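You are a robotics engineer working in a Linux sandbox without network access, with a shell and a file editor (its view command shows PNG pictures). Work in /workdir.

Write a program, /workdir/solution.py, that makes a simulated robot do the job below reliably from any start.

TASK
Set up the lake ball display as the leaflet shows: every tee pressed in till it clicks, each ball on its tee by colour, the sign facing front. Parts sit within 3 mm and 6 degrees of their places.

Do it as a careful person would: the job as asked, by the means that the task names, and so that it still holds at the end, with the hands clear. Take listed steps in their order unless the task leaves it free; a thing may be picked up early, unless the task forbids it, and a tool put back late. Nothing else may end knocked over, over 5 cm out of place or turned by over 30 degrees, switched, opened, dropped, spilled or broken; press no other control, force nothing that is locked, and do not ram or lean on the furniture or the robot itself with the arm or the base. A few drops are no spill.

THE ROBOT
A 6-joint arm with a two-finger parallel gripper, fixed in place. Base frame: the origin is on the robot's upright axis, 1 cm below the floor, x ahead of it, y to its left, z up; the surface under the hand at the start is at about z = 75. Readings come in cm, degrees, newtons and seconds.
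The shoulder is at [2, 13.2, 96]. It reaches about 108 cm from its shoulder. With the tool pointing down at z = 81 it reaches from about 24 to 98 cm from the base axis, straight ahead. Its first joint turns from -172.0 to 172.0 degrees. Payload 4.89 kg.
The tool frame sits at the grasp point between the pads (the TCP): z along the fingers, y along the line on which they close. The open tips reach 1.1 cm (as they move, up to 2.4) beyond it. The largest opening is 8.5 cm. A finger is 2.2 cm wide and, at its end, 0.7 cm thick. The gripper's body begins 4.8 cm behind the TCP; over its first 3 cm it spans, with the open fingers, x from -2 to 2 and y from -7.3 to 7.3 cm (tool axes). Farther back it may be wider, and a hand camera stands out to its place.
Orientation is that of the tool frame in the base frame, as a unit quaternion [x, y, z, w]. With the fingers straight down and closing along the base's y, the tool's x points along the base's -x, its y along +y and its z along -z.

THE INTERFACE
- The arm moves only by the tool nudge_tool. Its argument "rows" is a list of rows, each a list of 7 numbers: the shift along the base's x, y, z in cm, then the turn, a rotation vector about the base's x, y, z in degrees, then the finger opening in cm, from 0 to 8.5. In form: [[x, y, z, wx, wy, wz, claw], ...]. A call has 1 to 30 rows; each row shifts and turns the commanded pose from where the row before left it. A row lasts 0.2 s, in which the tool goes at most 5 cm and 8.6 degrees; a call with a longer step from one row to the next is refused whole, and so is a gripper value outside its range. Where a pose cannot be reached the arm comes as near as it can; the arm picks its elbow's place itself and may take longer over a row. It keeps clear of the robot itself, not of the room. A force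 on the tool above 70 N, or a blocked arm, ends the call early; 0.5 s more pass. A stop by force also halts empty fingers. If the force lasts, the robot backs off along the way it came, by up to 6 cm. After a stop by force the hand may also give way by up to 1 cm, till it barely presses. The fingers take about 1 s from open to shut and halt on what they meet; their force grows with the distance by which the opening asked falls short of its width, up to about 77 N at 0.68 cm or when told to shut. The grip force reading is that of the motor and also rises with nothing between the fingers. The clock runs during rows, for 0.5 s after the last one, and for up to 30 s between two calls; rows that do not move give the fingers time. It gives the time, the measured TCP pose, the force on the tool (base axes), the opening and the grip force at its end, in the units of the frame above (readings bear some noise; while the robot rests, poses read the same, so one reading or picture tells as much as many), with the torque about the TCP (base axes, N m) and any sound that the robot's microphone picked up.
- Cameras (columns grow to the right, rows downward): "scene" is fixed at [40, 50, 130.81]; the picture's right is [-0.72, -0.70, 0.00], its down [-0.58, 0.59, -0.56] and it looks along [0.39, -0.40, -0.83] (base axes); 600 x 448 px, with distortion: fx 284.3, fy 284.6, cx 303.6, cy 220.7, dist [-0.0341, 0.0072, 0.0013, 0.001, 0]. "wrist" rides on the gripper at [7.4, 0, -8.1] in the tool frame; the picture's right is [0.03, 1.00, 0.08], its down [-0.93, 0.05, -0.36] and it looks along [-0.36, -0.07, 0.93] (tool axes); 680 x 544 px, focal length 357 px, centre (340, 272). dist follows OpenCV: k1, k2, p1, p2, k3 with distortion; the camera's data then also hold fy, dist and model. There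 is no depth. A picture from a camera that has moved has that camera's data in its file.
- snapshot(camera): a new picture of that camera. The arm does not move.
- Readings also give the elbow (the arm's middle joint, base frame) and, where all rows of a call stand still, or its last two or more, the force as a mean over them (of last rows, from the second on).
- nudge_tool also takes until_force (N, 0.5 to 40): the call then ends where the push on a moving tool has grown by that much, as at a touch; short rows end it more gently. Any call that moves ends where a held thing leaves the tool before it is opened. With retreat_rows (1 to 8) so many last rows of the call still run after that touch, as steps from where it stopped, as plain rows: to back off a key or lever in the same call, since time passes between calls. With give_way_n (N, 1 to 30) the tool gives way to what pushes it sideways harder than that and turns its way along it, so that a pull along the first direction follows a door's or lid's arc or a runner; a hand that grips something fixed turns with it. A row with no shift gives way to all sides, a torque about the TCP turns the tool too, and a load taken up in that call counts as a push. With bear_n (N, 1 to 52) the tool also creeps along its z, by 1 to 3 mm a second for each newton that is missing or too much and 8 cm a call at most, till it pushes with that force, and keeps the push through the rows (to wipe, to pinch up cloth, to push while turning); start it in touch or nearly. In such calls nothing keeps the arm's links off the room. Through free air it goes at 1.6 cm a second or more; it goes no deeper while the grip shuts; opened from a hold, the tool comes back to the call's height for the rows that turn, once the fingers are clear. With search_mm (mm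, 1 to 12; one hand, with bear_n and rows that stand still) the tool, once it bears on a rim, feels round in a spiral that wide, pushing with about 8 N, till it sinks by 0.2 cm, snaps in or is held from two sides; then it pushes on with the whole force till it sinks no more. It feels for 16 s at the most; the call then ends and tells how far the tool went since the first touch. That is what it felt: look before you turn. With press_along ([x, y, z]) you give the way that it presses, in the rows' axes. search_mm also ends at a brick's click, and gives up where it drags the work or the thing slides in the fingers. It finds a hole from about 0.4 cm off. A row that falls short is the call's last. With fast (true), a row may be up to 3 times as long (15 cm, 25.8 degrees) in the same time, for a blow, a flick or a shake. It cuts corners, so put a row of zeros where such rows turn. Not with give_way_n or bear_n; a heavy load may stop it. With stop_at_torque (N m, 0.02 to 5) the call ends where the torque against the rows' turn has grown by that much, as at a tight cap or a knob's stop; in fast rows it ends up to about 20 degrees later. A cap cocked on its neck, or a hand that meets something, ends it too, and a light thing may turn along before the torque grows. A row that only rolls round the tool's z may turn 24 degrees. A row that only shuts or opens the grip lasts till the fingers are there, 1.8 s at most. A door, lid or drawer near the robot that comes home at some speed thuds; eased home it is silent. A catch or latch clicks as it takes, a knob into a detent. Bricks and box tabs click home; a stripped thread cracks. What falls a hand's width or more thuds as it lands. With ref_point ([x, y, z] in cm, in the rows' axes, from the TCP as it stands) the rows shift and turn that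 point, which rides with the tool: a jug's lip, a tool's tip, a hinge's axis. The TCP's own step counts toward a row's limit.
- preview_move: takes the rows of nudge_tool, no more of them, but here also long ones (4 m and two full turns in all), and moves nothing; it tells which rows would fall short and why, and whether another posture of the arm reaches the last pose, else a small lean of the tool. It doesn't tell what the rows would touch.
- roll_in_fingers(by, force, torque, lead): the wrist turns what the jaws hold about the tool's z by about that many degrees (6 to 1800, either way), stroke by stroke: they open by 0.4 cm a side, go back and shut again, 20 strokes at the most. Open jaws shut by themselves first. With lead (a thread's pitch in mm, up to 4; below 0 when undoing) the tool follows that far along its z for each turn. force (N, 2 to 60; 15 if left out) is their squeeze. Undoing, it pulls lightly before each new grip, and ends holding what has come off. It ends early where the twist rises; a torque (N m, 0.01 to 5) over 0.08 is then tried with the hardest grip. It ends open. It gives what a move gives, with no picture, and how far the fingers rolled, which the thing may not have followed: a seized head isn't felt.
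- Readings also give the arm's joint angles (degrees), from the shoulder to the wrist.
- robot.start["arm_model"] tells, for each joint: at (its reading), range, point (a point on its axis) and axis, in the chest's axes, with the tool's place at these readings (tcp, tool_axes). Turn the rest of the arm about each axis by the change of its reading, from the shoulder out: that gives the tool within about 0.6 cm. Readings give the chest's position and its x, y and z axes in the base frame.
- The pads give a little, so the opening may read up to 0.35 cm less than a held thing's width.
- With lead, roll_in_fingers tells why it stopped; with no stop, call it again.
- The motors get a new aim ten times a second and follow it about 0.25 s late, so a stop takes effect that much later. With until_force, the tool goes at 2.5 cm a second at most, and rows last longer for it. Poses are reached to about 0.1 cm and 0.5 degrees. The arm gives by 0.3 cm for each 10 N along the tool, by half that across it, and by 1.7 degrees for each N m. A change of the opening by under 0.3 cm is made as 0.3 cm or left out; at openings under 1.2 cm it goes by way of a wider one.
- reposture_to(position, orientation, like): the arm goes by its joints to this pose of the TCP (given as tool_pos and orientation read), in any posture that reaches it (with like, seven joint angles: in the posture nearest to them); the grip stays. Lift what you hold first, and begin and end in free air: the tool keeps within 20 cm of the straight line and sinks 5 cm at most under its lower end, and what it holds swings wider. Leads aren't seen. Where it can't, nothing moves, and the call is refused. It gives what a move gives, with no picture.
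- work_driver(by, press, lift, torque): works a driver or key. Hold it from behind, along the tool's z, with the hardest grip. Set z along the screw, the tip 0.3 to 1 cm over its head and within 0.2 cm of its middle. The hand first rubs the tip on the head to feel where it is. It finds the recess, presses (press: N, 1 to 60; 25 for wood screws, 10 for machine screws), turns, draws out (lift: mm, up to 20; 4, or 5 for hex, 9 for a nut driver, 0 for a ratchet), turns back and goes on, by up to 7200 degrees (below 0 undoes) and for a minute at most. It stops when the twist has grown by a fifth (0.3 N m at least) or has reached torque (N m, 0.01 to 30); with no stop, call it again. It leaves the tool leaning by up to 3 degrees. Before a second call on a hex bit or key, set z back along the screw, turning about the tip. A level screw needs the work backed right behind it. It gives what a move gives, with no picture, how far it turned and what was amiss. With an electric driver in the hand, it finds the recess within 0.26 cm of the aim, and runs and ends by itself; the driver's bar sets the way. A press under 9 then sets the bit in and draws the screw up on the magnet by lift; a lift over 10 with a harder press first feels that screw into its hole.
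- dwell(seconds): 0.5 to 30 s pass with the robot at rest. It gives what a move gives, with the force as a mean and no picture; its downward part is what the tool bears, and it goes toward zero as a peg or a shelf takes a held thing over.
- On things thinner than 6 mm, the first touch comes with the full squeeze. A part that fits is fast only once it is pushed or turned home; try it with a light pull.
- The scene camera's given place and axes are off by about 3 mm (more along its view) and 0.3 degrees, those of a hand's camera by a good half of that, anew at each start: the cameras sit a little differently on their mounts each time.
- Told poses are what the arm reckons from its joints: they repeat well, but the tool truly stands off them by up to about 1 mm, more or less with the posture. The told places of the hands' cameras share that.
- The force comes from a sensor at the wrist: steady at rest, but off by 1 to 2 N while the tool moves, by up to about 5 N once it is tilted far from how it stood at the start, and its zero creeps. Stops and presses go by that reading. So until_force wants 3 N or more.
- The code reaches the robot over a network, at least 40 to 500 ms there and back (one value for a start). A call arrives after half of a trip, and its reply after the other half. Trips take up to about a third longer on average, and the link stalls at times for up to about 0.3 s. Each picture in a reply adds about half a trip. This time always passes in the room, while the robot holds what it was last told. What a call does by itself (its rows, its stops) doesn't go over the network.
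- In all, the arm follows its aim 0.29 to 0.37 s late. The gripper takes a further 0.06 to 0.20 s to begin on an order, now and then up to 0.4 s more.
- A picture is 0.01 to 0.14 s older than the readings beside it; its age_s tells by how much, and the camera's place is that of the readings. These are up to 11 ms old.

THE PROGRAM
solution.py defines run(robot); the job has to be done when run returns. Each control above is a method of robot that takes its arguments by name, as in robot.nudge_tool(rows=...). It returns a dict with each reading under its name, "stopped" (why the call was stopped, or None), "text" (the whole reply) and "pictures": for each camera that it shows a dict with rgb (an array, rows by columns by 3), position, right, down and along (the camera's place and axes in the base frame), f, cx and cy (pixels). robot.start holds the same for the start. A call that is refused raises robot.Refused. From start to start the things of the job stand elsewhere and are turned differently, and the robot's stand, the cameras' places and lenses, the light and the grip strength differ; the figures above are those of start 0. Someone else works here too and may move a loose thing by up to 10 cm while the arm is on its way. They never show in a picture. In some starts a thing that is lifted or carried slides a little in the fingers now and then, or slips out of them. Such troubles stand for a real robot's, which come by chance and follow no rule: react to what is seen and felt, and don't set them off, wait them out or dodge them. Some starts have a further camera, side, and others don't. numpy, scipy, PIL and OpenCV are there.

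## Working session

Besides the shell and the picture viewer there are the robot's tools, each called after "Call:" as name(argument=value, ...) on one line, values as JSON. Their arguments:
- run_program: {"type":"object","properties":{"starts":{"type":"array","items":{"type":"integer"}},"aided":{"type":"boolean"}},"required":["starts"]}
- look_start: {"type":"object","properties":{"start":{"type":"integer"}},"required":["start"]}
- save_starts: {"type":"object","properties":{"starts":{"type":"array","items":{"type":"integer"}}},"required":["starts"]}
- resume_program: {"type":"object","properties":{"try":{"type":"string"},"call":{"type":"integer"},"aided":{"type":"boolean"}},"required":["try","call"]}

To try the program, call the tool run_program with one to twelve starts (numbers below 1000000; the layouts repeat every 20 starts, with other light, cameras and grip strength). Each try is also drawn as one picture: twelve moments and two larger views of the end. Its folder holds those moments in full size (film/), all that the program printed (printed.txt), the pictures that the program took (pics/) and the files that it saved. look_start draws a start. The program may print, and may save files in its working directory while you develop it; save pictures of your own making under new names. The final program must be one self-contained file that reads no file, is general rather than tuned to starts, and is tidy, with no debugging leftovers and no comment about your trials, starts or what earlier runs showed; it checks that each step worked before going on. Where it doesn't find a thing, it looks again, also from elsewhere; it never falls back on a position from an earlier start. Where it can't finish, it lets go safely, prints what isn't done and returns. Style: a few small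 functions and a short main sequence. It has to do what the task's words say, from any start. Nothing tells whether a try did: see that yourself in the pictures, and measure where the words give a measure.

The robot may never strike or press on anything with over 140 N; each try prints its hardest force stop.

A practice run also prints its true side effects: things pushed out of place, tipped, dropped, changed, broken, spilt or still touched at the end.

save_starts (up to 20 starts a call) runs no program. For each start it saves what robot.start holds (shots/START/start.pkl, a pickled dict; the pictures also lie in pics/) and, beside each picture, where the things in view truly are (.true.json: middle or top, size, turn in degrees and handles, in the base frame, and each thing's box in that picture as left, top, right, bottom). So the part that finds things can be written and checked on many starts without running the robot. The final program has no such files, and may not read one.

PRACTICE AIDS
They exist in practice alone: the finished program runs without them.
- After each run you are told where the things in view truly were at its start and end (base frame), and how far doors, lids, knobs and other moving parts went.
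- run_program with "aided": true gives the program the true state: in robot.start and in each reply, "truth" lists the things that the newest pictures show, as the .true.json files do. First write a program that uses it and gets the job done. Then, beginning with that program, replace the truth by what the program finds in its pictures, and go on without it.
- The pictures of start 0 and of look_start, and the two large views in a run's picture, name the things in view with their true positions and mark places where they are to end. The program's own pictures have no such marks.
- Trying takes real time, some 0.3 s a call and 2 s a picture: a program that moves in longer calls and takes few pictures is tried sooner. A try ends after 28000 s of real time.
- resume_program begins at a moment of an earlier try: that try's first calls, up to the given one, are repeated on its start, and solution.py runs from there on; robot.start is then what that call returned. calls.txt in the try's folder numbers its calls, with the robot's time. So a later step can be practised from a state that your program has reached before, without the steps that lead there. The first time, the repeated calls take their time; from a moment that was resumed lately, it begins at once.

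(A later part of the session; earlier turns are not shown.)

```bash
cd /workdir && wc -l src/*.py && cat src/1_geometry.py
```

```text
  171 src/1_geometry.py
  540 src/2_vision.py
  209 src/3_arm.py
  292 src/4_job.py
   63 src/9_dev.py
 1275 total
"""Sets up the lake ball display in the leaflet's order: steps, tees, posts, sign, balls.

Parts are found in pictures of the wrist camera and measured by matching their outlines.
Grips and paths are chosen with a model of the arm. Lengths are in cm, angles in degrees,
and a pose is a 4 x 4 matrix.
"""
from itertools import product

import cv2
import numpy as np
from numpy.linalg import inv, norm
from scipy.spatial.transform import Rotation

X, Y, Z = np.eye(3)

# The kit at full size; its true scale is measured on the base. A part's frame lies in the
# middle of its box, and the display's front is at -y.
SIZES = {
    "base": (26, 21, 2.3),
    "long step": (17, 5.2, 2.2),
    "tall step": (9, 5.2, 4.4),
    "tee": (1.3, 1.3, 4.1),
    "post": (1.6, 1.6, 15.5),
    "sign": (21, 0.6, 5.6),
    "ball": (4.27, 4.27, 4.27),
}
BUSHES = {
    "tall step": [(0, 0)],
    "long step": [(-4, 0), (4, 0)],
    "base": [(-8, -7.5), (0, -7.5), (8, -7.5)],
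}
DOWEL_HOLES = {"tall step": [(-3, 0), (3, 0)], "long step": [(-6.8, 0), (6.8, 0)], "base": []}
STEP_ROWS = {"long step": -1.8, "tall step": 4.0}
SOCKETS = [(-8.5, 8.6), (8.5, 8.6)]
BUSH_RADIUS, DOWEL_HOLE_RADIUS, SOCKET_WIDTH = 0.75, 0.43, 1.66
# How far each part slides into or onto what holds it.
ENGAGEMENT = {"long step": 1.6, "tall step": 1.6, "tee": 1.5, "post": 1.6, "sign": 2.5, "ball": 0.06}
# Height and radius along a tee, from its point to the rim of its cup.
TEE_PROFILE = np.array([(-2.05, 0.08), (-1.55, 0.24), (-0.56, 0.24), (-0.55, 0.6), (-0.25, 0.6),
                        (-0.24, 0.4), (0.95, 0.4), (1.65, 0.65), (2.05, 0.65)])

# The leaflet's card, and on it the middle and size of the plan "from above".
LEAFLET_SIZE, LEAFLET_SLOPE = (42, 29.7, 0.6), 62
PLAN_MIDDLE, PLAN_SIZE = (12.65, -10.4), (8.5, 6.87)


class Setback(Exception):
    """A step did not go as planned."""


def unit(vectors):
    return vectors / np.maximum(norm(vectors, axis=-1, keepdims=True), 1e-9)


def wrap(angle, low=-180):
    return (angle - low) % 360 + low


def shift(x, y, z):
    pose = np.eye(4)
    pose[:3, 3] = x, y, z
    return pose


def turn(vector):
    """The pose, or poses, turned by a rotation vector."""
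    vector = np.asarray(vector, float)
    pose = np.tile(np.eye(4), vector.shape[:-1] + (1, 1))
    pose[..., :3, :3] = Rotation.from_rotvec(vector, degrees=True).as_matrix()
    return pose


def twist(change):
    return shift(*change[:3]) @ turn(change[3:6])


def zoom(scale):
    return np.diag([scale, scale, scale, 1.0])


def frame(origin, z_axis, x_hint):
    """The pose with this z axis whose x axis is nearest to the hint."""
    z_axis = unit(z_axis)
    y_axis = unit(np.cross(z_axis, x_hint))
    pose = shift(*origin)
    pose[:3, :3] = np.column_stack([np.cross(y_axis, z_axis), y_axis, z_axis])
    return pose


def apply(pose, points):
    return np.asarray(points) @ np.swapaxes(pose[..., :3, :3], -1, -2) + pose[..., None, :3, 3]


def turn_between(start, end):
    return Rotation.from_matrix(end[:3, :3] @ start[:3, :3].T).as_rotvec(degrees=True)


def heading(angle):
    return np.array([np.cos(np.radians(angle)), np.sin(np.radians(angle)), 0])


def bearing(vector):
    return np.degrees(np.arctan2(vector[1], vector[0]))


def lattice(xs, ys, zs):
    return np.array(list(product(xs, ys, zs)), float)


class Thing:
    """A box in the room, with corners that may be rounded."""

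    def __init__(self, kind, pose, scale=1.0, size=None, colour=None):
        self.kind, self.pose, self.scale, self.colour = kind, pose, scale, colour
        self.size = np.array(SIZES[kind] if size is None else size, float)
        self.examined = False

    @property
    def middle(self):
        return self.pose[:3, 3]

    @property
    def half(self):
        return self.size * self.scale / 2

    @property
    def grip_width(self):
        return 2 * self.half[2 if self.kind == "sign" else 1]

    def posed(self, pose):
        return Thing(self.kind, pose, self.scale, self.size, self.colour)

    def moved(self, change):
        return self.posed(change @ self.pose)

    def points(self, full_size_points):
        return apply(self.pose @ zoom(self.scale), full_size_points)

    def corners(self):
        return self.points(lattice(*[(-side / 2, side / 2) for side in self.size]))

    def distance(self, points):
        rounding = self.half[0] * {"ball": 1, "tee": 0.7}.get(self.kind, 0)
        over = np.abs((points - self.middle) @ self.pose[:3, :3]) - self.half + rounding
        return norm(np.maximum(over, 0), axis=-1) + np.minimum(over.max(-1), 0) - rounding

    def spheres(self):
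        """Rows of x, y, z and radius that fill the thing."""
        radius = self.half[0] if self.kind == "ball" else min(self.half.min(), 1.0)
        middles = lattice(*[np.linspace(-side, side, int(np.ceil(1.6 * side)) + 1)
                            for side in self.half - radius])
        return np.column_stack([apply(self.pose, middles), np.full(len(middles), radius)])


def seats(kind):
    """Where the middles of the parts of a kind belong, in the frame of the full-size base."""
    deck = SIZES["base"][2] / 2
    if kind in STEP_ROWS:
        return np.array([(0, STEP_ROWS[kind], deck + SIZES[kind][2] / 2)])
    if kind == "tee":
        rims = [(seats(holder)[0] if holder in STEP_ROWS else np.zeros(3)) + (x, y, SIZES[holder][2] / 2)
                for holder in BUSHES for x, y in BUSHES[holder]]
    elif kind == "post":
        rims = [(x, y, deck) for x, y in SOCKETS]
    elif kind == "sign":
        rims = [seats("post").mean(0) + Z * SIZES["post"][2] / 2]
    else:
        rims = seats("tee") + Z * SIZES["tee"][2] / 2
    return np.array(rims) + Z * (SIZES[kind][2] / 2 - ENGAGEMENT[kind])
```

```bash
cd /workdir && cat src/2_vision.py
```

```text
# ---------------------------------------------------------------- pictures

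def finger_tip(gap):
    """How far the finger tips reach beyond the TCP at an opening."""
    return np.sqrt(5.75 ** 2 - (gap / 2 - 0.57) ** 2) - 3.3


def camera_pose(picture):
    return frame(picture["position"], np.array(picture["along"]), picture["right"])


class View:
    """A picture of the wrist camera, with the pixels that the fingers leave free."""

    def __init__(self, picture, mount_error, tool, gap):
        self.focal = np.array([picture["f"], picture.get("fy", picture["f"])])
        self.centre = np.array([picture["cx"], picture["cy"]]) - 0.5
        rgb = np.asarray(picture["rgb"], np.float32)
        if "dist" in picture:
            lens = np.diag([*self.focal, 1.0])
            lens[:2, 2] = self.centre
            rgb = cv2.undistort(rgb, lens, np.array(picture["dist"], float))
        self.rgb = cv2.GaussianBlur(rgb, (0, 0), 0.7)
        self.pose = camera_pose(picture) @ mount_error
        self.tool = tool
        self.free = np.ones(rgb.shape[:2], np.float32)
        inner, tip = gap / 2, finger_tip(gap)
        pad = lattice((-1.15, 1.15), (inner, inner + 1.3), (tip + 0.1, tip - 4))
        links = np.vstack([lattice((-2, 2), (inner, inner + 3.4), [tip - 3.7]),
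                           lattice((-2, 2), (inner / 2, 7.5), [-5.5])])
        for block, side in product((pad, links), (-1, 1)):
            self.cover(apply(tool, block * (1, side, 1)))

    @property
    def eye(self):
        return self.pose[:3, 3]

    def pixels(self, local):
        return local[..., :2] / np.maximum(local[..., 2:], 0.3) * self.focal + self.centre

    def project(self, points):
        return self.pixels((points - self.eye) @ self.pose[:3, :3])

    def rays(self, pixels):
        flat = (np.asarray(pixels) - self.centre) / self.focal
        return unit(flat @ self.pose[:3, :2].T + self.pose[:3, 2])

    def cast(self, pixels, height):
        rays = self.rays(pixels)
        return self.eye + rays * (height - self.eye[2]) / np.minimum(rays[..., 2:], -1e-3)

    def cover(self, corners):
        """Leaves out the pixels in which a body with these corners lies."""
        hull = cv2.convexHull(self.project(corners).round().astype(np.int32))
        cv2.fillConvexPoly(self.free, hull, 0)

    def sees(self, points):
        return sample(self.free, self.project(points)) > 0.99

    def colours(self, points):
        return sample(self.rgb, self.project(points))


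def sample(image, pixels):
    grid = np.asarray(pixels, np.float32)
    values = cv2.remap(image, grid if grid.ndim == 3 else grid.reshape(1, -1, 2), None, cv2.INTER_LINEAR)
    return values.reshape(grid.shape[:-1] + image.shape[2:])


def ramp(value, low, high):
    return np.clip((value - low) / (high - low), 0, 1)


def likeness(rgb, colour, table=(200, 195, 165)):
    """How well pixels fit a colour, from 0 to 1. Pale and dark ones are told against the table's."""
    red, green, blue = np.moveaxis(np.log(rgb + 8), -1, 0)
    table_red, table_green, table_blue = np.log(np.array(table, np.float32) + 8)
    cool = blue - red - (table_blue - table_red)
    felt = ramp(green - red, 0.2, 0.4) * ramp(green - blue, 0.1, 0.25) * ramp(green - table_green, -1.3, -1)
    if colour == "green":
        return felt
    if colour == "pink":
        return ramp(red - green, 0.16, 0.36) * ramp(blue - green, -0.13, 0.1)
    if colour == "wood":
        return ramp(cool, -0.2, -0.4) * ramp(red - green, 0.08, 0.16)
    if colour == "white":
        return ramp(cool, 0, 0.15) * ramp(blue - table_blue, -0.2, 0.1) * ramp(abs(red - green), 0.3, 0.2)
    return ramp(cool, 0.03, 0.2) * (1 - felt)


def table_colour(view, height):
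    points = lattice(np.arange(32, 90, 1.0), np.arange(-45, 65, 1.0), [height])
    rgb = view.colours(points)
    plain = view.sees(points) & (rgb.min(1) > 0.55 * rgb.max(1)) & (rgb.max(1) > 70)
    return np.median(rgb[plain], axis=0) if plain.sum() > 30 else np.percentile(view.rgb, 70, axis=(0, 1))


def blob_middles(mask, least_area):
    _, _, stats, middles = cv2.connectedComponentsWithStats(mask.astype(np.uint8))
    return middles[1:][stats[1:, cv2.CC_STAT_AREA] >= least_area]


# ---------------------------------------------------------------- outlines

def straight_edge(start, end, outward):
    """Rows of a point on an edge, the edge's direction there and the way out of the part."""
    count = int(np.clip(2.5 * norm(end - start), 7, 36))
    return np.array([(point, unit(end - start), outward)
                     for point in np.linspace(start, end, count + 2)[1:-1]])


def square_edge(middle, first, second, sense=1):
    return np.vstack([straight_edge(middle + out - along, middle + out + along, sense * unit(out))
                      for out, along in ((first, second), (-first, second), (second, first), (-second, first))])


def round_edge(middle, radius, axis=Z, sense=1, count=16):
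    spokes = np.array([heading(angle) for angle in np.arange(count) * 360 / count])
    spokes = spokes @ frame(middle, axis, np.eye(3)[np.abs(axis).argmin()])[:3, :3].T
    return np.stack([middle + radius * spokes, np.cross(axis, spokes), sense * spokes], axis=1)


def felt_outline(kind, half):
    top = half[2]
    edges = [square_edge(Z * top, X * half[0], Y * half[1])]
    edges += [round_edge((x, y, top), BUSH_RADIUS, sense=-1) for x, y in BUSHES[kind]]
    edges += [round_edge((x, y, top), DOWEL_HOLE_RADIUS, sense=-1) for x, y in DOWEL_HOLES[kind]]
    if kind == "base":
        edges += [square_edge(np.array([x, y, top]), X * SOCKET_WIDTH / 2, Y * SOCKET_WIDTH / 2, -1)
                  for x, y in SOCKETS]
    return np.vstack(edges)


def box_outline(half, eye):
    """The edges between a face that the eye sees and one that it does not."""
    arms, edges = np.diag(half), []
    for (i, j, k), first, second in product(((0, 1, 2), (1, 2, 0), (2, 0, 1)), (-1, 1), (-1, 1)):
        if (first * eye[i] > half[i]) != (second * eye[j] > half[j]):
            middle = first * arms[i] + second * arms[j]
            edges.append(straight_edge(middle - arms[k], middle + arms[k], unit(middle)))
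    return np.vstack(edges)


def post_outline(half, eye):
    """The long face that is turned most to the eye."""
    facing, across = (X, Y) if abs(eye[0]) > abs(eye[1]) else (Y, X)
    return square_edge(facing * np.sign(eye @ facing) * half[0], across * half[0], Z * half[2])


def tee_outline(eye, with_pin):
    """The points of a stack of rings that no other ring hides."""
    heights = np.arange(-205 if with_pin else -55, 206, 10) / 100
    radii = np.interp(heights, *TEE_PROFILE.T)
    toward = unit(eye)
    side = unit(np.cross(Z, toward + 1e-6 * X))
    up, depth = np.cross(toward, side), np.cross(Z, side) * np.copysign(1, toward[2])
    squash = max(abs(toward[2]), 0.3)
    rings, angles = np.array(list(product(range(len(heights)), range(0, 360, 15)))).T
    across, along = np.cos(np.radians(angles)), np.sin(np.radians(angles))
    u, v = radii[rings] * across, heights[rings] * up[2] + radii[rings] * along * squash
    shown = (np.hypot(u[:, None], (v[:, None] - heights * up[2]) / squash) > radii - 0.004).all(1)
    points = np.outer(heights[rings], Z) + np.outer(u, side) + np.outer(radii[rings] * along, depth)
    outward = unit(np.outer(across, side) + np.outer(along / squash, up))
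    return np.stack([points, np.cross(toward, outward), outward], axis=1)[shown]


def outline(thing, eye, held):
    """The edges by which a thing is measured, for an eye given in its full-size frame."""
    half = thing.size / 2
    if thing.kind in BUSHES:
        return felt_outline(thing.kind, half)
    if thing.kind == "tee":
        return tee_outline(eye, with_pin=held or thing.pose[2, 2] < 0.7)
    if thing.kind == "ball":
        share = (half[0] / norm(eye)) ** 2
        return round_edge(eye * share, half[0] * np.sqrt(1 - share), unit(eye), count=60)
    if thing.kind == "post":
        return post_outline(half, eye)
    if thing.kind == "leaflet":
        return square_edge(np.array([*PLAN_MIDDLE, 0]), X * PLAN_SIZE[0] / 2, Y * PLAN_SIZE[1] / 2)
    return box_outline(half, eye)


# The mix of red, green and blue that falls off at a thing's edge; for the others any change counts.
EDGE_MIX = {"base": (-1, 1, 0), "long step": (-1, 1, 0), "tall step": (-1, 1, 0), "tee": (0.5, -1, 0.5),
            "sign": (-0.9, 0, 0.55), "leaflet": (-0.6, 0, 0)}
EDGE_STEP, FAINTEST_EDGE = 0.25, 6


def edge_profiles(thing, view, local, span, held):
    """The outline's visible points, their pixels and normals, and the contrast along each normal."""
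    points, directions, outward = np.moveaxis(outline(thing, inv(local)[:3, 3], held), 1, 0)
    pixels = view.pixels(apply(local, points))
    normals = unit(view.pixels(apply(local, points + 0.01 * directions)) - pixels)[:, ::-1] * (1, -1)
    away = view.pixels(apply(local, points + 0.01 * outward)) - pixels
    normals *= np.sign((away * normals).sum(1, keepdims=True))
    offsets = np.arange(-span - 1, span + 1.01, EDGE_STEP)
    lines = pixels[:, None] + normals[:, None] * offsets[:, None]
    rgb = sample(view.rgb, lines)
    free = sample(np.ones_like(view.free) if held else view.free, lines) > 0.99
    lag = round(2 / EDGE_STEP)
    change, free = rgb[:, :-lag] - rgb[:, lag:], free[:, :-lag] & free[:, lag:]
    contrast = change @ EDGE_MIX[thing.kind] if thing.kind in EDGE_MIX else 0.6 * norm(change, axis=2)
    seen = free[:, free.shape[1] // 2]
    return points[seen], pixels[seen], normals[seen], (contrast * free)[seen]


def common_offsets(normals, contrast, span):
    """How far along each normal the best shift of the whole outline leads."""
    steps = np.arange(-span, span + 0.1, 1.0)
    shifts = lattice(steps, steps, [0])[:, :2]
    shifts = shifts[norm(shifts, axis=1) <= span]
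    offsets = shifts @ normals.T
    votes = np.sqrt(contrast.clip(0, 50))[np.arange(len(normals)), ((offsets + span) / EDGE_STEP).round().astype(int)]
    return offsets[(votes.mean(1) * (1 - 0.1 * norm(shifts, axis=1) / span)).argmax()]


def find_edges(thing, view, local, window, reach, held):
    """Outline points with the pixel and normal of the edge found for each, and how many were in view."""
    span = window + min(round(reach * view.focal[0] / norm(local[:3, 3])), 40)
    points, pixels, normals, contrast = edge_profiles(thing, view, local, span, held)
    if not len(points):
        return points, pixels, normals, 0
    offsets = np.arange(contrast.shape[1]) * EDGE_STEP - span
    expected = common_offsets(normals, contrast, span) if reach else np.zeros(len(points))
    apart = np.abs(offsets - expected[:, None])
    peaks = offsets[(contrast * (apart <= window) * (1 - 0.2 * (apart / window) ** 2)).argmax(1)]
    near = contrast * (np.abs(offsets - peaks[:, None]) <= 1.5)
    crest = (near - 0.75 * near.max(1, keepdims=True)).clip(0)
    found = (near.max(1) > FAINTEST_EDGE) & (np.abs(peaks - expected) < window - 0.1)
    places = (crest @ offsets)[found] / crest.sum(1)[found]
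    return points[found], pixels[found] + normals[found] * places[:, None], normals[found], len(points)


def match_outline(thing, views, placement, spread, reach, held=False):
    """Finds the change, of about the given spread, for which placement(change, view) lays the
    thing's outline on the edges in the views. Also gives the share of the outline that fits."""
    spread = np.append(spread, 0.3)  # the last unknown is how far blur moves every edge outward
    scaled, identity = np.zeros(len(spread)), np.eye(len(spread))

    def misses(guess):
        change = guess * spread
        return change[-1] + np.concatenate([
            ((view.pixels(apply(placement(change, view), points)) - pixels) * normals).sum(1)
            for view, (points, pixels, normals, _) in zip(views, edges)])

    for window, search in ((5, reach), (5, 0), (4, 0), (3, 0), (3, 0)):
        edges = [find_edges(thing, view, placement(scaled * spread, view), window, search, held) for view in views]
        for tolerance in (8, 3, 1.5) if search else (1.5, 0.7):
            miss = misses(scaled)
            slopes = np.column_stack([(misses(scaled + 0.01 * step) - miss) / 0.01 for step in identity])
            weighted = slopes.T / (1 + (miss / tolerance) ** 2) ** 2
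            scaled -= np.linalg.solve(weighted @ slopes + identity, weighted @ miss + scaled)
    in_view = sum(edge[3] for edge in edges)
    return (scaled * spread)[:-1], (np.abs(misses(scaled)) < 1.2).sum() / max(in_view, 25)


def measure(thing, views, spread, reach, axes=None, held=False):
    """The pose that fits the views best, and how well. The spread is along and about the axes."""
    axes = shift(*thing.middle) if axes is None else axes
    inner = inv(axes) @ thing.pose
    change, quality = match_outline(
        thing, views, lambda change, view: inv(view.pose) @ axes @ twist(change) @ inner @ zoom(thing.scale),
        spread, reach, held)
    return axes @ twist(change) @ inner, quality


def calibrate(base, views):
    """Corrects the base's pose and scale, and gives the error of the camera's mount."""
    def placement(change, view):
        return inv(view.pose @ twist(change[7:13])) @ base.pose @ twist(change) @ zoom(base.scale + change[6])

    change, quality = match_outline(base, views, placement, [1, 1, 1, 0, 0, 3, 0.04] + [0.25] * 6, 1.5)
    if quality < 0.6:
        raise Setback("the base does not show clearly")
    base.pose, base.scale = base.pose @ twist(change), base.scale + change[6]
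    return twist(change[7:13])


# ---------------------------------------------------------------- finding things

CELL, MAP_CELLS, MAP_MIDDLE = 0.25, 600, np.array([58, 10])


def map_points(cells, height):
    flat = (np.asarray(cells) - MAP_CELLS / 2) * CELL + MAP_MIDDLE
    return np.concatenate([flat, np.full(flat.shape[:-1] + (1,), height)], axis=-1)


def colour_map(views, colour, height):
    """A map of the work area that tells where the views show a colour at this height."""
    points = map_points(np.dstack(np.meshgrid(np.arange(MAP_CELLS), np.arange(MAP_CELLS))), height)
    total, weights = 0, 0.01
    for view in views:
        pixels = view.project(points)
        weight = (sample(view.free, pixels) > 0.99) * unit(points - view.eye)[..., 2] ** 4
        total = total + weight * sample(likeness(view.rgb, colour, table_colour(view, height)), pixels)
        weights = weights + weight
    return (total / weights).astype(np.float32)


def patch_scores(chart, length, width):
    """How well a patch that lies along the map's rows is filled and stands out at each cell."""
    def mean(x, y, size_x, size_y):
        blurred = cv2.blur(chart, (int(size_x / CELL) | 1, int(size_y / CELL) | 1))
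        return np.roll(blurred, (round(y / CELL), round(x / CELL)), axis=(0, 1))

    inside = np.min([mean(third * length / 3, 0, length / 3 - 0.2, width - 0.4) for third in (-1, 0, 1)], axis=0)
    around = [mean(0, side * (width / 2 + 0.9), length, 0.6) for side in (-1, 1)]
    around += [mean(side * (length / 2 + 0.9), 0, 0.6, width) for side in (-1, 1)]
    return inside - (np.mean(around, axis=0) + np.max(around, axis=0)) / 2


def find_patches(views, colour, height, length, width):
    """Poses of the patches of a colour and size, best first, with x along their length."""
    chart = colour_map(views, colour, height)
    best, angles = np.zeros_like(chart), np.zeros_like(chart)
    for angle in range(0, 180, 3) if length > width else [0]:
        spin = cv2.getRotationMatrix2D((MAP_CELLS / 2, MAP_CELLS / 2), angle, 1)
        scores = patch_scores(cv2.warpAffine(chart, spin, chart.shape), length, width)
        scores = cv2.warpAffine(cv2.blur(scores, (3, 3)), cv2.invertAffineTransform(spin), chart.shape)
        angles[scores > best] = angle
        best = np.maximum(best, scores)
    poses = []
    while best.max() > 0.25 and len(poses) < 10:
        row, column = np.unravel_index(best.argmax(), best.shape)
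        poses.append(shift(*map_points((column, row), height)) @ turn(Z * angles[row, column]))
        taken = ((float(column), float(row)), ((length + 2) / CELL, (width + 2) / CELL), float(angles[row, column]))
        cv2.fillConvexPoly(best, cv2.boxPoints(taken).astype(np.int32), 0)
    return poses


def clearest(views, point, count=3):
    """The views that look most steeply down on a point."""
    return sorted((view for view in views if view.sees(point)), key=lambda view: unit(point - view.eye)[2])[:count]


def mean_likeness(views, points, colour):
    values = np.concatenate([likeness(view.colours(points), colour)[view.sees(points)] for view in views])
    return values.sum() / max(len(values), 1)


def find_base(views, table):
    scale = 0.96
    length, width, thickness = np.array(SIZES["base"]) * scale
    for pose in find_patches(views, "green", table + thickness, length, width):
        near, matches = clearest(views, pose[:3, 3], 4), []
        for way in (0, 180) if len(near) > 1 else ():
            base = Thing("base", pose @ shift(0, 0, -thickness / 2) @ turn(Z * way), scale)
            for _ in range(2):
                change, quality = match_outline(
                    base, near, lambda change, view: inv(view.pose) @ base.pose @ twist(change) @ zoom(base.scale + change[6]),
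                    (1, 1, 1, 0, 0, 4, 0.04), 1.5)
                base.pose, base.scale = base.pose @ twist(change), base.scale + change[6]
            holes = base.points([(x, y, base.size[2] / 2) for x, y in BUSHES["base"] + SOCKETS])
            matches.append((quality - mean_likeness(near, holes, "green"), base))
        if matches and max(score for score, _ in matches) > 0.2:
            return max(matches, key=lambda match: match[0])[1]
    raise Setback("the base is not to be seen")


def plan_points(leaflet, points):
    """Where points of the display are drawn in the leaflet's plan."""
    drawn = np.asarray(points) * (1, 1, 0) * PLAN_SIZE[0] / SIZES["base"][0]
    return leaflet.points(drawn + (*PLAN_MIDDLE, 0))


def find_leaflet(views, table):
    """The leaflet, known by its plan: a green field with six balls, on white paper."""
    height = table + 0.3 + (LEAFLET_SIZE[1] / 2 + PLAN_MIDDLE[1]) * np.sin(np.radians(LEAFLET_SLOPE))
    field = square_edge(np.zeros(3), 11.5 * X, 9.9 * Y)[:, 0]
    paper = square_edge(np.zeros(3), 15 * X, 11.7 * Y)[:, 0]
    guesses = []
    for view in views:
        for pixel in blob_middles(likeness(view.rgb, "green") * view.free > 0.5, 400):
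            for angle in range(-130, -49, 10):
                pose = shift(*view.cast(pixel, height)) @ turn(Z * angle) @ turn(X * LEAFLET_SLOPE)
                leaflet = Thing("leaflet", pose @ shift(-PLAN_MIDDLE[0], -PLAN_MIDDLE[1], 0), size=LEAFLET_SIZE)
                if view.sees(plan_points(leaflet, paper)).all():
                    shares = [mean_likeness([view], plan_points(leaflet, points), "green")
                              for points in (field, paper, seats("ball"))]
                    guesses.append((shares[0] - shares[1] - shares[2], leaflet))
    for score, leaflet in sorted(guesses, key=lambda guess: -guess[0])[:6]:
        middle = plan_points(leaflet, [(0, 0, 0)])[0]
        leaflet.pose, quality = measure(leaflet, clearest(views, middle), (1, 1, 0.2, 0, 0, 8), 1, shift(*middle))
        if score > 0.3 and quality > 0.6:
            return leaflet
    raise Setback("the leaflet is not to be seen")


def ball_colour(rgb):
    red, green, blue = np.log(rgb[rgb[:, 0] >= 0.75 * rgb[:, 0].max()] + 8).T
    redness, yellowness = np.percentile([red - green, green - blue], 65, axis=1)
    return "orange" if redness > 0.23 else "yellow" if yellowness > 0.35 else "white"


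def read_colours(leaflet, views):
    """The colour that the plan shows on each tee."""
    spot = lattice((-0.7, 0, 0.7), (-0.7, 0, 0.7), [0])
    spots = [plan_points(leaflet, seat + spot) for seat in seats("ball")]
    whole = [view for view in views if view.sees(np.vstack(spots)).all()]
    if not whole:
        raise Setback("the leaflet's plan is hidden")
    view = min(whole, key=lambda view: norm(view.eye - spots[0][0]))
    return [ball_colour(view.colours(points)) for points in spots]


def find_parts(kind, views, level, scale):
    """The parts of a kind that the views show lying on a level."""
    size = np.array(SIZES[kind]) * scale
    colour, top, depth, length, width, attitude = {
        "long step": ("green", size[2], size[2] / 2, size[0], size[1], np.eye(4)),
        "tall step": ("green", size[2], size[2] / 2, size[0], size[1], np.eye(4)),
        "post": ("white", size[0], size[0] / 2, size[2], size[0], frame((0, 0, 0), X, Y)),
        "sign": ("slate", 3 * size[1], size[1] / 2, size[0], size[2], turn(X * -90)),
    }[kind]
    for pose in find_patches(views, colour, level + top, length, width):
        part = Thing(kind, pose @ shift(0, 0, -depth) @ attitude, scale)
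        if near := clearest(views, part.middle, 2):
            part.pose, quality = measure(part, near, (1, 1, 0.3, 0, 0, 8), 1)
            if quality > 0.55:
                yield part


def round_middles(view, height, radius):
    """The points at a height around which a view shows the outline of a ball."""
    slopes = np.array([cv2.Sobel(view.rgb, -1, *order) for order in ((1, 0), (0, 1))])
    rows, columns = np.nonzero(cv2.Canny(*slopes.astype(np.int16), 25, 50, L2gradient=True) * view.free)
    pixels, slopes = np.column_stack([columns, rows]), slopes[:, rows, columns]
    along = unit(slopes[::-1, np.arange(len(rows)), norm(slopes, axis=0).argmax(1)].T) * (1, -1)
    rims, across = view.cast(pixels, height), unit(np.cross(view.rays(pixels), view.rays(pixels + along)))
    middles = np.vstack([rims + radius * across, rims - radius * across])
    shares = (middles - view.eye) @ view.pose[:3, 2] / (2 * np.pi * radius * view.focal[0])
    votes = np.histogram2d(*view.project(middles).T[::-1], [np.arange(side + 1) - 0.5 for side in view.free.shape],
                           weights=shares * (unit(middles - view.eye)[:, 2] < -0.7))[0]
    return view.cast(blob_middles(cv2.boxFilter(votes, -1, (5, 5), normalize=False) > 0.3, 2), height)


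def find_balls(views, table, scale):
    """The balls that two views show, best first."""
    radius, matches = SIZES["ball"][0] * scale / 2, []
    inside = lattice(*[(-1, 0, 1)] * 3)
    for point in np.vstack([round_middles(view, table + 1.5 * radius, radius) for view in views]):
        ball, near = Thing("ball", shift(*point), scale), clearest(views, point)
        if len(near) > 1 and all(norm(other.middle - point) > 0.7 for _, other in matches):
            ball.pose, quality = measure(ball, near, (1, 1, 1.5, 0, 0, 0), 1.5)
            ball.colour = ball_colour(np.vstack([view.colours(ball.points(inside)) for view in near]))
            if quality > 0.65:
                matches.append((quality, ball))
    return [ball for _, ball in sorted(matches, key=lambda match: -match[0])]


def spot_tees(views, table, scale):
    """Rough places of tees, the most steeply seen first."""
    spots = [(unit(point - view.eye)[2], Thing("tee", shift(*point), scale)) for view in views
             for point in view.cast(blob_middles(likeness(view.rgb, "pink") * view.free > 0.5, 25), table + 2.5)]
    return [tee for slope, tee in sorted(spots, key=lambda spot: spot[0]) if slope < -0.8]


def tee_likeness(tee, views):
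    """How pink the views are along a tee, less how pink they are around it."""
    axis = tee.points(np.outer(np.linspace(-0.4, 1.9, 8), Z))
    score = mean_likeness(views, axis, "pink")
    for view in views:
        points, _, outward = np.moveaxis(outline(tee, apply(inv(tee.pose), [view.eye])[0], False), 1, 0)
        inner, outer = (mean_likeness([view], tee.points(points + way * outward), "pink") for way in (-0.12, 0.2))
        score += (inner - outer) / len(views)
    return score / 2


def crossings(first, second, table):
    """The points near the table at which two views both show something pink."""
    rays = [view.rays(blob_middles(likeness(view.rgb, "pink") * view.free > 0.5, 60)) for view in (first, second)]
    for one, other in product(*rays):
        lengths = np.linalg.lstsq(np.column_stack([one, -other]), second.eye - first.eye, rcond=None)[0]
        ends = first.eye + lengths[0] * one, second.eye + lengths[1] * other
        if norm(ends[0] - ends[1]) < 0.5 and 0 < ends[0][2] - table < 10:
            yield np.mean(ends, axis=0)


def find_tees(views, table, scale):
    """The tees that close views from different sides show, standing or lying."""
    matches = []
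    for point in (point for pair in zip(views, views[1:]) for point in crossings(*pair, table)):
        poses = [shift(*point) @ shift(0, 0, -0.8)]
        poses += [frame(point, heading(angle), Z) @ shift(0, 0, -0.5) for angle in range(0, 360, 15)]
        tee = max((Thing("tee", pose, scale) for pose in poses), key=lambda guess: tee_likeness(guess, views))
        tee.pose, quality = measure(tee, views, (0.3, 0.3, 0.3, 8, 8, 0), 0.2, tee.pose)
        matches.append((min(quality, tee_likeness(tee, views)), tee))
    tees = []
    for score, tee in sorted(matches, key=lambda match: -match[0]):
        if score > 0.55 and all(norm(tee.middle - other.middle) > 1 for other in tees):
            tees.append(tee)
    return tees


def slot_contrast(post, views):
    """How much darker than the shaft the place of the post's slot looks."""
    contrasts = [0]
    for view, side in product(views, (-1, 1)):
        slot, shaft = (post.points(lattice([side * post.size[0] / 2], (-0.1, 0, 0.1), np.linspace(low, low + 1.2, 6)))
                       for low in (5.5, 3.6))
        if side * unit(view.eye - slot[0]) @ post.pose[:3, 0] > 0.3 and view.sees(np.vstack([slot, shaft])).all():
            contrasts.append(np.log(view.colours(shaft)[:, 2].mean() / view.colours(slot)[:, 2].mean()))
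    return max(contrasts)


def title_contrast(sign, views):
    """How much white lettering lies where the sign's title belongs."""
    title = sign.points(lattice(np.linspace(-7.3, 7.3, 120), [-sign.size[1] / 2], np.linspace(0.4, 1.6, 5)))
    seen = [view.colours(title)[view.sees(title), 2] for view in views]
    return max([0] + [np.abs(blue[5:] - blue[:-5]).mean() / 40 for blue in seen if len(blue) == len(title)])


def orient(part, views):
    """Turns a post's or the sign's pose the way round that the views show. Tells whether they do."""
    if part.kind == "post":
        contrast, turns = slot_contrast, [turn(Y * end) @ turn(Z * roll) for end in (0, 180) for roll in (0, 90)]
    else:
        contrast, turns = title_contrast, [np.eye(4), turn(Y * 180)]
    scores = np.array([contrast(Thing(part.kind, part.pose @ way, part.scale), views) for way in turns])
    part.pose = part.pose @ turns[scores.argmax()]
    second, best = np.sort(scores)[-2:]
    return best > 0.15 and best > 1.7 * second


def find_holders(views, near, table, height):
    """Boxes around the wooden holders (rack, tray, rest) close to a point."""
    wood = cv2.morphologyEx((colour_map(views, "wood", table + height) > 0.6).astype(np.uint8),
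                            cv2.MORPH_OPEN, np.ones((3, 3), np.uint8))
    boxes = []
    for contour in cv2.findContours(wood, cv2.RETR_EXTERNAL, cv2.CHAIN_APPROX_SIMPLE)[0]:
        cell, sides, angle = cv2.minAreaRect(contour)
        box = Thing("holder", shift(*map_points(cell, table + height / 2)) @ turn(Z * angle),
                    size=(*(np.array(sides) + 1) * CELL, height))
        if box.size.max() < 16 and box.distance(near) < 12:
            boxes.append(box)
    return boxes
```

```bash
cd /workdir && cat src/3_arm.py
```

```text
# ---------------------------------------------------------------- the arm
# A posture is the TCP's x, y and z, the pitch of the wrist and the angles of the last two joints.

SHOULDER = np.array([6, 0, 96])
UPPER_ARM, FOREARM, SIDE_OFFSET, WRIST_LINK, HAND_LENGTH = 42.5, 39.2, 13.4, 10, 24.2
JOINT_RANGES = np.array([(-100, 120), (-50, 100), (14, 155), (-60, 265), (-162, 162), (-168, 168)])
LINK_RADII = np.array([7, 7, 7, 7, 5.5, 5, 5, 5, 5.5, 6.5, 6.5])
FINGERS_DOWN = turn(Y * 180)
WIDE_OPEN, STIFFNESS = 8.5, 24


def solve_arm(postures):
    """For each posture: the tool's pose, the joint angles and points along the arm's links."""
    target, (pitch, bend, roll) = postures[:, :3] - SHOULDER, postures[:, 3:].T
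    link = turn(np.outer(pitch, Y))
    hand = link @ turn(np.outer(90 - bend, X)) @ turn(np.outer(-roll, Z)) @ FINGERS_DOWN
    side = SIDE_OFFSET + HAND_LENGTH * hand[:, 1, 2]
    ahead = np.sqrt(np.maximum(norm(target[:, :2], axis=1) ** 2 - side ** 2, 0))
    swing = bearing(target.T) - bearing((ahead, side))
    wrist = np.column_stack([ahead, side, target[:, 2]]) - HAND_LENGTH * hand[:, :3, 2]
    end = (wrist - WRIST_LINK * link[:, :3, 0]) * (1, 0, 1)
    fold = np.arccos(np.clip((norm(end, axis=1) ** 2 - UPPER_ARM ** 2 - FOREARM ** 2) / (2 * UPPER_ARM * FOREARM), -1, 1))
    fold[np.minimum(ahead, wrist[:, 0]) < 18] = 0
    lift = np.arctan2(end[:, 0], end[:, 2]) - np.arctan2(FOREARM * np.sin(fold), UPPER_ARM + FOREARM * np.cos(fold))
    elbow = UPPER_ARM * (np.outer(np.sin(lift), X) + np.outer(np.cos(lift), Z))
    points = [*np.linspace(0.4 * elbow, elbow, 3) + SIDE_OFFSET * Y, *np.linspace(elbow, end, 6), end + SIDE_OFFSET * Y, wrist]
    turret = shift(*SHOULDER) @ turn(np.outer(swing, Z))
    tools = turret @ hand
    tools[:, :3, 3] = postures[:, :3]
    joints = np.column_stack([swing, np.degrees(lift), np.degrees(fold), np.degrees(lift + fold) - pitch, bend, roll])
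    return tools, joints, apply(turret, np.stack(points, axis=1))


def postures_for(tools):
    """The postures that reach the tool poses: first all with the wrist plain, then with it flipped."""
    wrist = tools[:, :3, 3] - HAND_LENGTH * tools[:, :3, 2] - SHOULDER
    swing = bearing(wrist.T) - np.degrees(np.arcsin(np.minimum(SIDE_OFFSET / norm(wrist[:, :2], axis=1), 1)))
    hand = turn(np.outer(-swing, Z)) @ tools @ FINGERS_DOWN
    pitch, roll = bearing((hand[:, 2, 2], hand[:, 0, 2])), -bearing((hand[:, 1, 1], hand[:, 1, 0]))
    bend = np.degrees(np.arccos(np.clip(-hand[:, 1, 2], -1, 1)))
    return np.vstack([np.column_stack([tools[:, :3, 3], pitch, bend, roll]),
                      np.column_stack([tools[:, :3, 3], wrap(pitch + 180), -bend, wrap(roll + 180)])])


def hand_spheres(gap, mount):
    """Rows of x, y, z and radius that fill the hand and its camera, in the tool frame."""
    inner, tip = gap / 2, finger_tip(gap)
    knuckle, driver = np.array([inner + 2.55, tip - 5.1]), np.array([5.55 + 0.2 * inner, -6.4 - 0.55 * inner])
    finger = [(x, inner + y, tip, 0) for x in (-1.1, 1.1) for y in (0, 0.75)]
    finger += [(x, inner + 0.4, tip - back, 0.4) for x in (-0.7, 0, 0.7) for back in (0.4, 1.3, 2.6)]
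    finger += [(0, inner + 0.65, tip - back, 0.75) for back in (1.6, 2.6, 3.6)]
    finger += [(x, inner + 0.75, tip - 4.45, 0.9) for x in (-1.2, 0, 1.2)]
    finger += [(x, *point, 0.9) for x in (-0.7, 0.7) for point in np.linspace(knuckle, driver, 4)]
    finger += [(0, 2, -6.5, 2.5), (-5, 1, -9, 2.3), (-5, 1, -12, 2.3)]
    body = [(0, 0, z, 5) for z in (-11, -15, -19)]
    camera = apply(mount, lattice((-1.1, 1.1), (-1.1, 1.1, 3), [-1.3]))
    return np.vstack([finger, np.array(finger) * (1, -1, 1, 1), body, np.column_stack([camera, np.full(6, 1.9)])])


def clearances(postures, body, obstacles):
    """For each posture, the room left to each obstacle and to the arm itself; none if out of reach."""
    tools, joints, links = solve_arm(postures)
    middles = apply(tools, body[:, :3])
    points, radii = np.concatenate([middles, links], axis=1), np.append(body[:, 3], LINK_RADII)
    room = [(thing.distance(points) - radii).min(1) for thing in obstacles]
    own = norm(middles[:, :, None] - links[:, None, :-2], axis=-1) - body[:, 3:] - LINK_RADII[:-2]
    reached = ((joints > JOINT_RANGES[:, 0]) & (joints < JOINT_RANGES[:, 1])).all(1)
    return np.column_stack(room + [np.where(reached, own.min((1, 2)), -9)])


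def awkwardness(postures, body, obstacles):
    """Grows where a posture is cramped, stretched or near a singular wrist; infinite if impossible."""
    room, joints = clearances(postures, body, obstacles), solve_arm(postures)[1]
    cost = (2 * np.exp(-room.clip(0) / 0.6).sum(1) + 2 * ramp(joints[:, 2], 45, 14)
            + 4 * ramp(abs(abs(joints[:, 4]) - 90), 50, 80) + ramp(abs(joints[:, 5]), 150, 168))
    return np.where((room.min(1) > 0.08) & (abs(joints[:, 4]) > 12), cost, np.inf)


def wrist_work(start, postures):
    return np.abs(postures - start)[:, 3:] @ (0.006, 0.006, 0.003)


def fill_path(corners):
    """Postures through the corners, at most a row apart."""
    path = [corners[:1]]
    for start, end in zip(corners, corners[1:]):
        tools = solve_arm(np.linspace(start, end, 9))[0]
        turning = 8 * max(norm(turn_between(*pair)) for pair in zip(tools, tools[1:]))
        count = np.ceil(max(norm((end - start)[:3]) / 4, turning / 7, np.abs(end - start)[3:].max() / 8) - 1e-6)
        path.append(np.linspace(start, end, int(count) + 1)[1:])
    return np.vstack(path)


def route(start, goal, body, obstacles):
    """A short and roomy path: up, across and down, drawn in or out on the way if need be."""
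    def over(posture, height, pull):
        outward = (posture[:3] - SHOULDER)[:2]
        return np.array([*(posture[:2] + pull * (58 * unit(outward) - outward)), height, *posture[3:]])

    least = np.minimum(clearances(np.array([start, goal]), body, obstacles).min(0) - 0.05, 0.8)
    best, best_cost = None, np.inf
    for pull, rise in product((0, 0.5, 1), (0, 4, 9, 15, 22, 30)):
        height = max(start[2], goal[2]) + rise
        first, last = over(start, height, pull), over(goal, height, pull)
        for middle in ([], [np.append(first[:3], last[3:])], [np.append(last[:3], first[3:])]):
            path = fill_path(np.array([start, first, *middle, last, goal]))
            if len(path) < best_cost:
                room = clearances(np.vstack([path, (path[1:] + path[:-1]) / 2]), body, obstacles)
                cost = len(path) + ((3 - room.min(1)).clip(0) ** 2).sum()
                if (room > least).all() and cost < best_cost:
                    best, best_cost = path, cost
    if best is None:
        raise Setback("there is no free path")
    return best


def raised(pose, height):
    return shift(0, 0, height) @ pose


class Arm:
    """Moves the robot, and keeps track of the part in its hand (with its pose in the tool frame)."""

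    def __init__(self, robot):
        self.robot, self.reading = robot, robot.start
        self.claw, self.held, self.clicked = WIDE_OPEN, None, False
        self.mount = inv(self.tool) @ camera_pose(robot.start["pictures"]["wrist"])
        self.mount_error = np.eye(4)

    @property
    def tool(self):
        return shift(*self.reading["tool_pos"]) @ turn(Rotation.from_quat(self.reading["orientation"]).as_rotvec(degrees=True))

    @property
    def gap(self):
        return float(np.clip(self.reading["finger_gap"], 0, WIDE_OPEN))

    @property
    def posture(self):
        _, lift, _, fold, wrist, bend, roll = self.reading["joint angles"]
        return np.array([*self.reading["tool_pos"], lift + fold - wrist, bend, roll])

    def body(self):
        spheres = hand_spheres(self.gap, self.mount)
        return np.vstack([spheres, self.held.spheres()]) if self.held else spheres

    def view(self):
        picture = self.robot.snapshot(camera="wrist")["pictures"]["wrist"]
        view = View(picture, self.mount_error, self.tool, self.gap)
        if self.held:
            view.cover(self.held.moved(self.tool).corners())
        keep_view(self, view, picture)  #dev
        return view

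    def follow(self, tools, **options):
        """Passes through the tool poses, a row for each. Tells whether nothing stopped it."""
        aim, rows = self.tool, []
        for tool in tools:
            step = np.append((tool - aim)[:3, 3], turn_between(aim, tool)).round(2)
            aim = shift(*aim[:3, 3]) @ twist(step) @ shift(*-aim[:3, 3]) @ aim
            rows.append([*step.tolist(), round(float(self.claw), 2)])
        for first in range(0, len(rows), 30):
            self.reading = self.robot.nudge_tool(rows=rows[first:first + 30], **options)
            self.clicked |= any(sound in self.reading["text"] for sound in ("heard: snap", "heard: click"))
            if self.held and self.gap < self.held.grip_width - 0.45:
                self.held = None
                raise Setback("it slipped out of the fingers")
            if self.reading["stopped"]:
                return False
        return True

    def move(self, goal, step=3.0, **options):
        """Goes straight to a tool pose."""
        start = self.tool
        way, turning = (goal - start)[:3, 3], turn_between(start, goal)
        shares = np.linspace(0, 1, int(max(norm(way) / step, norm(turning) / 5)) + 2)[1:]
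        tools = turn(np.outer(shares, turning)) @ start
        tools[:, :3, 3] = start[:3, 3] + np.outer(shares, way)
        return self.follow(tools, **options)

    def travel(self, goal, obstacles):
        """Goes to a posture by a free path."""
        for _ in range(3):
            path = route(self.posture, goal, self.body(), obstacles)
            if not self.follow(solve_arm(path)[0][1:]):
                raise Setback("the arm was stopped on its way")
            if (np.abs(self.posture - goal) < (0.5, 0.5, 0.5, 4, 4, 4)).all():
                return
            note("travel missed", self.posture - goal)  #dev
        raise Setback("the arm did not get there")

    def reach_any(self, tools, obstacles):
        """Travels to the handiest of some tool poses and gives its index."""
        postures = postures_for(tools)
        costs = awkwardness(postures, self.body() + (0, 0, 0, 1), obstacles) + wrist_work(self.posture, postures)
        if costs.min() == np.inf:
            raise Setback("the place is out of reach")
        self.travel(postures[costs.argmin()], obstacles)
        return costs.argmin() % len(tools)

    def set_claw(self, opening):
        self.claw = np.clip(opening, 0, WIDE_OPEN)
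        self.follow([self.tool] * 2)

    def press(self, force, **options):
        """Presses straight down, then eases off."""
        self.follow([self.tool] * 8, bear_n=force, press_along=[0, 0, -1], **options)
        self.follow([raised(self.tool, max(self.reading["wrist_force"][2] - 2, 0) / STIFFNESS)])
```

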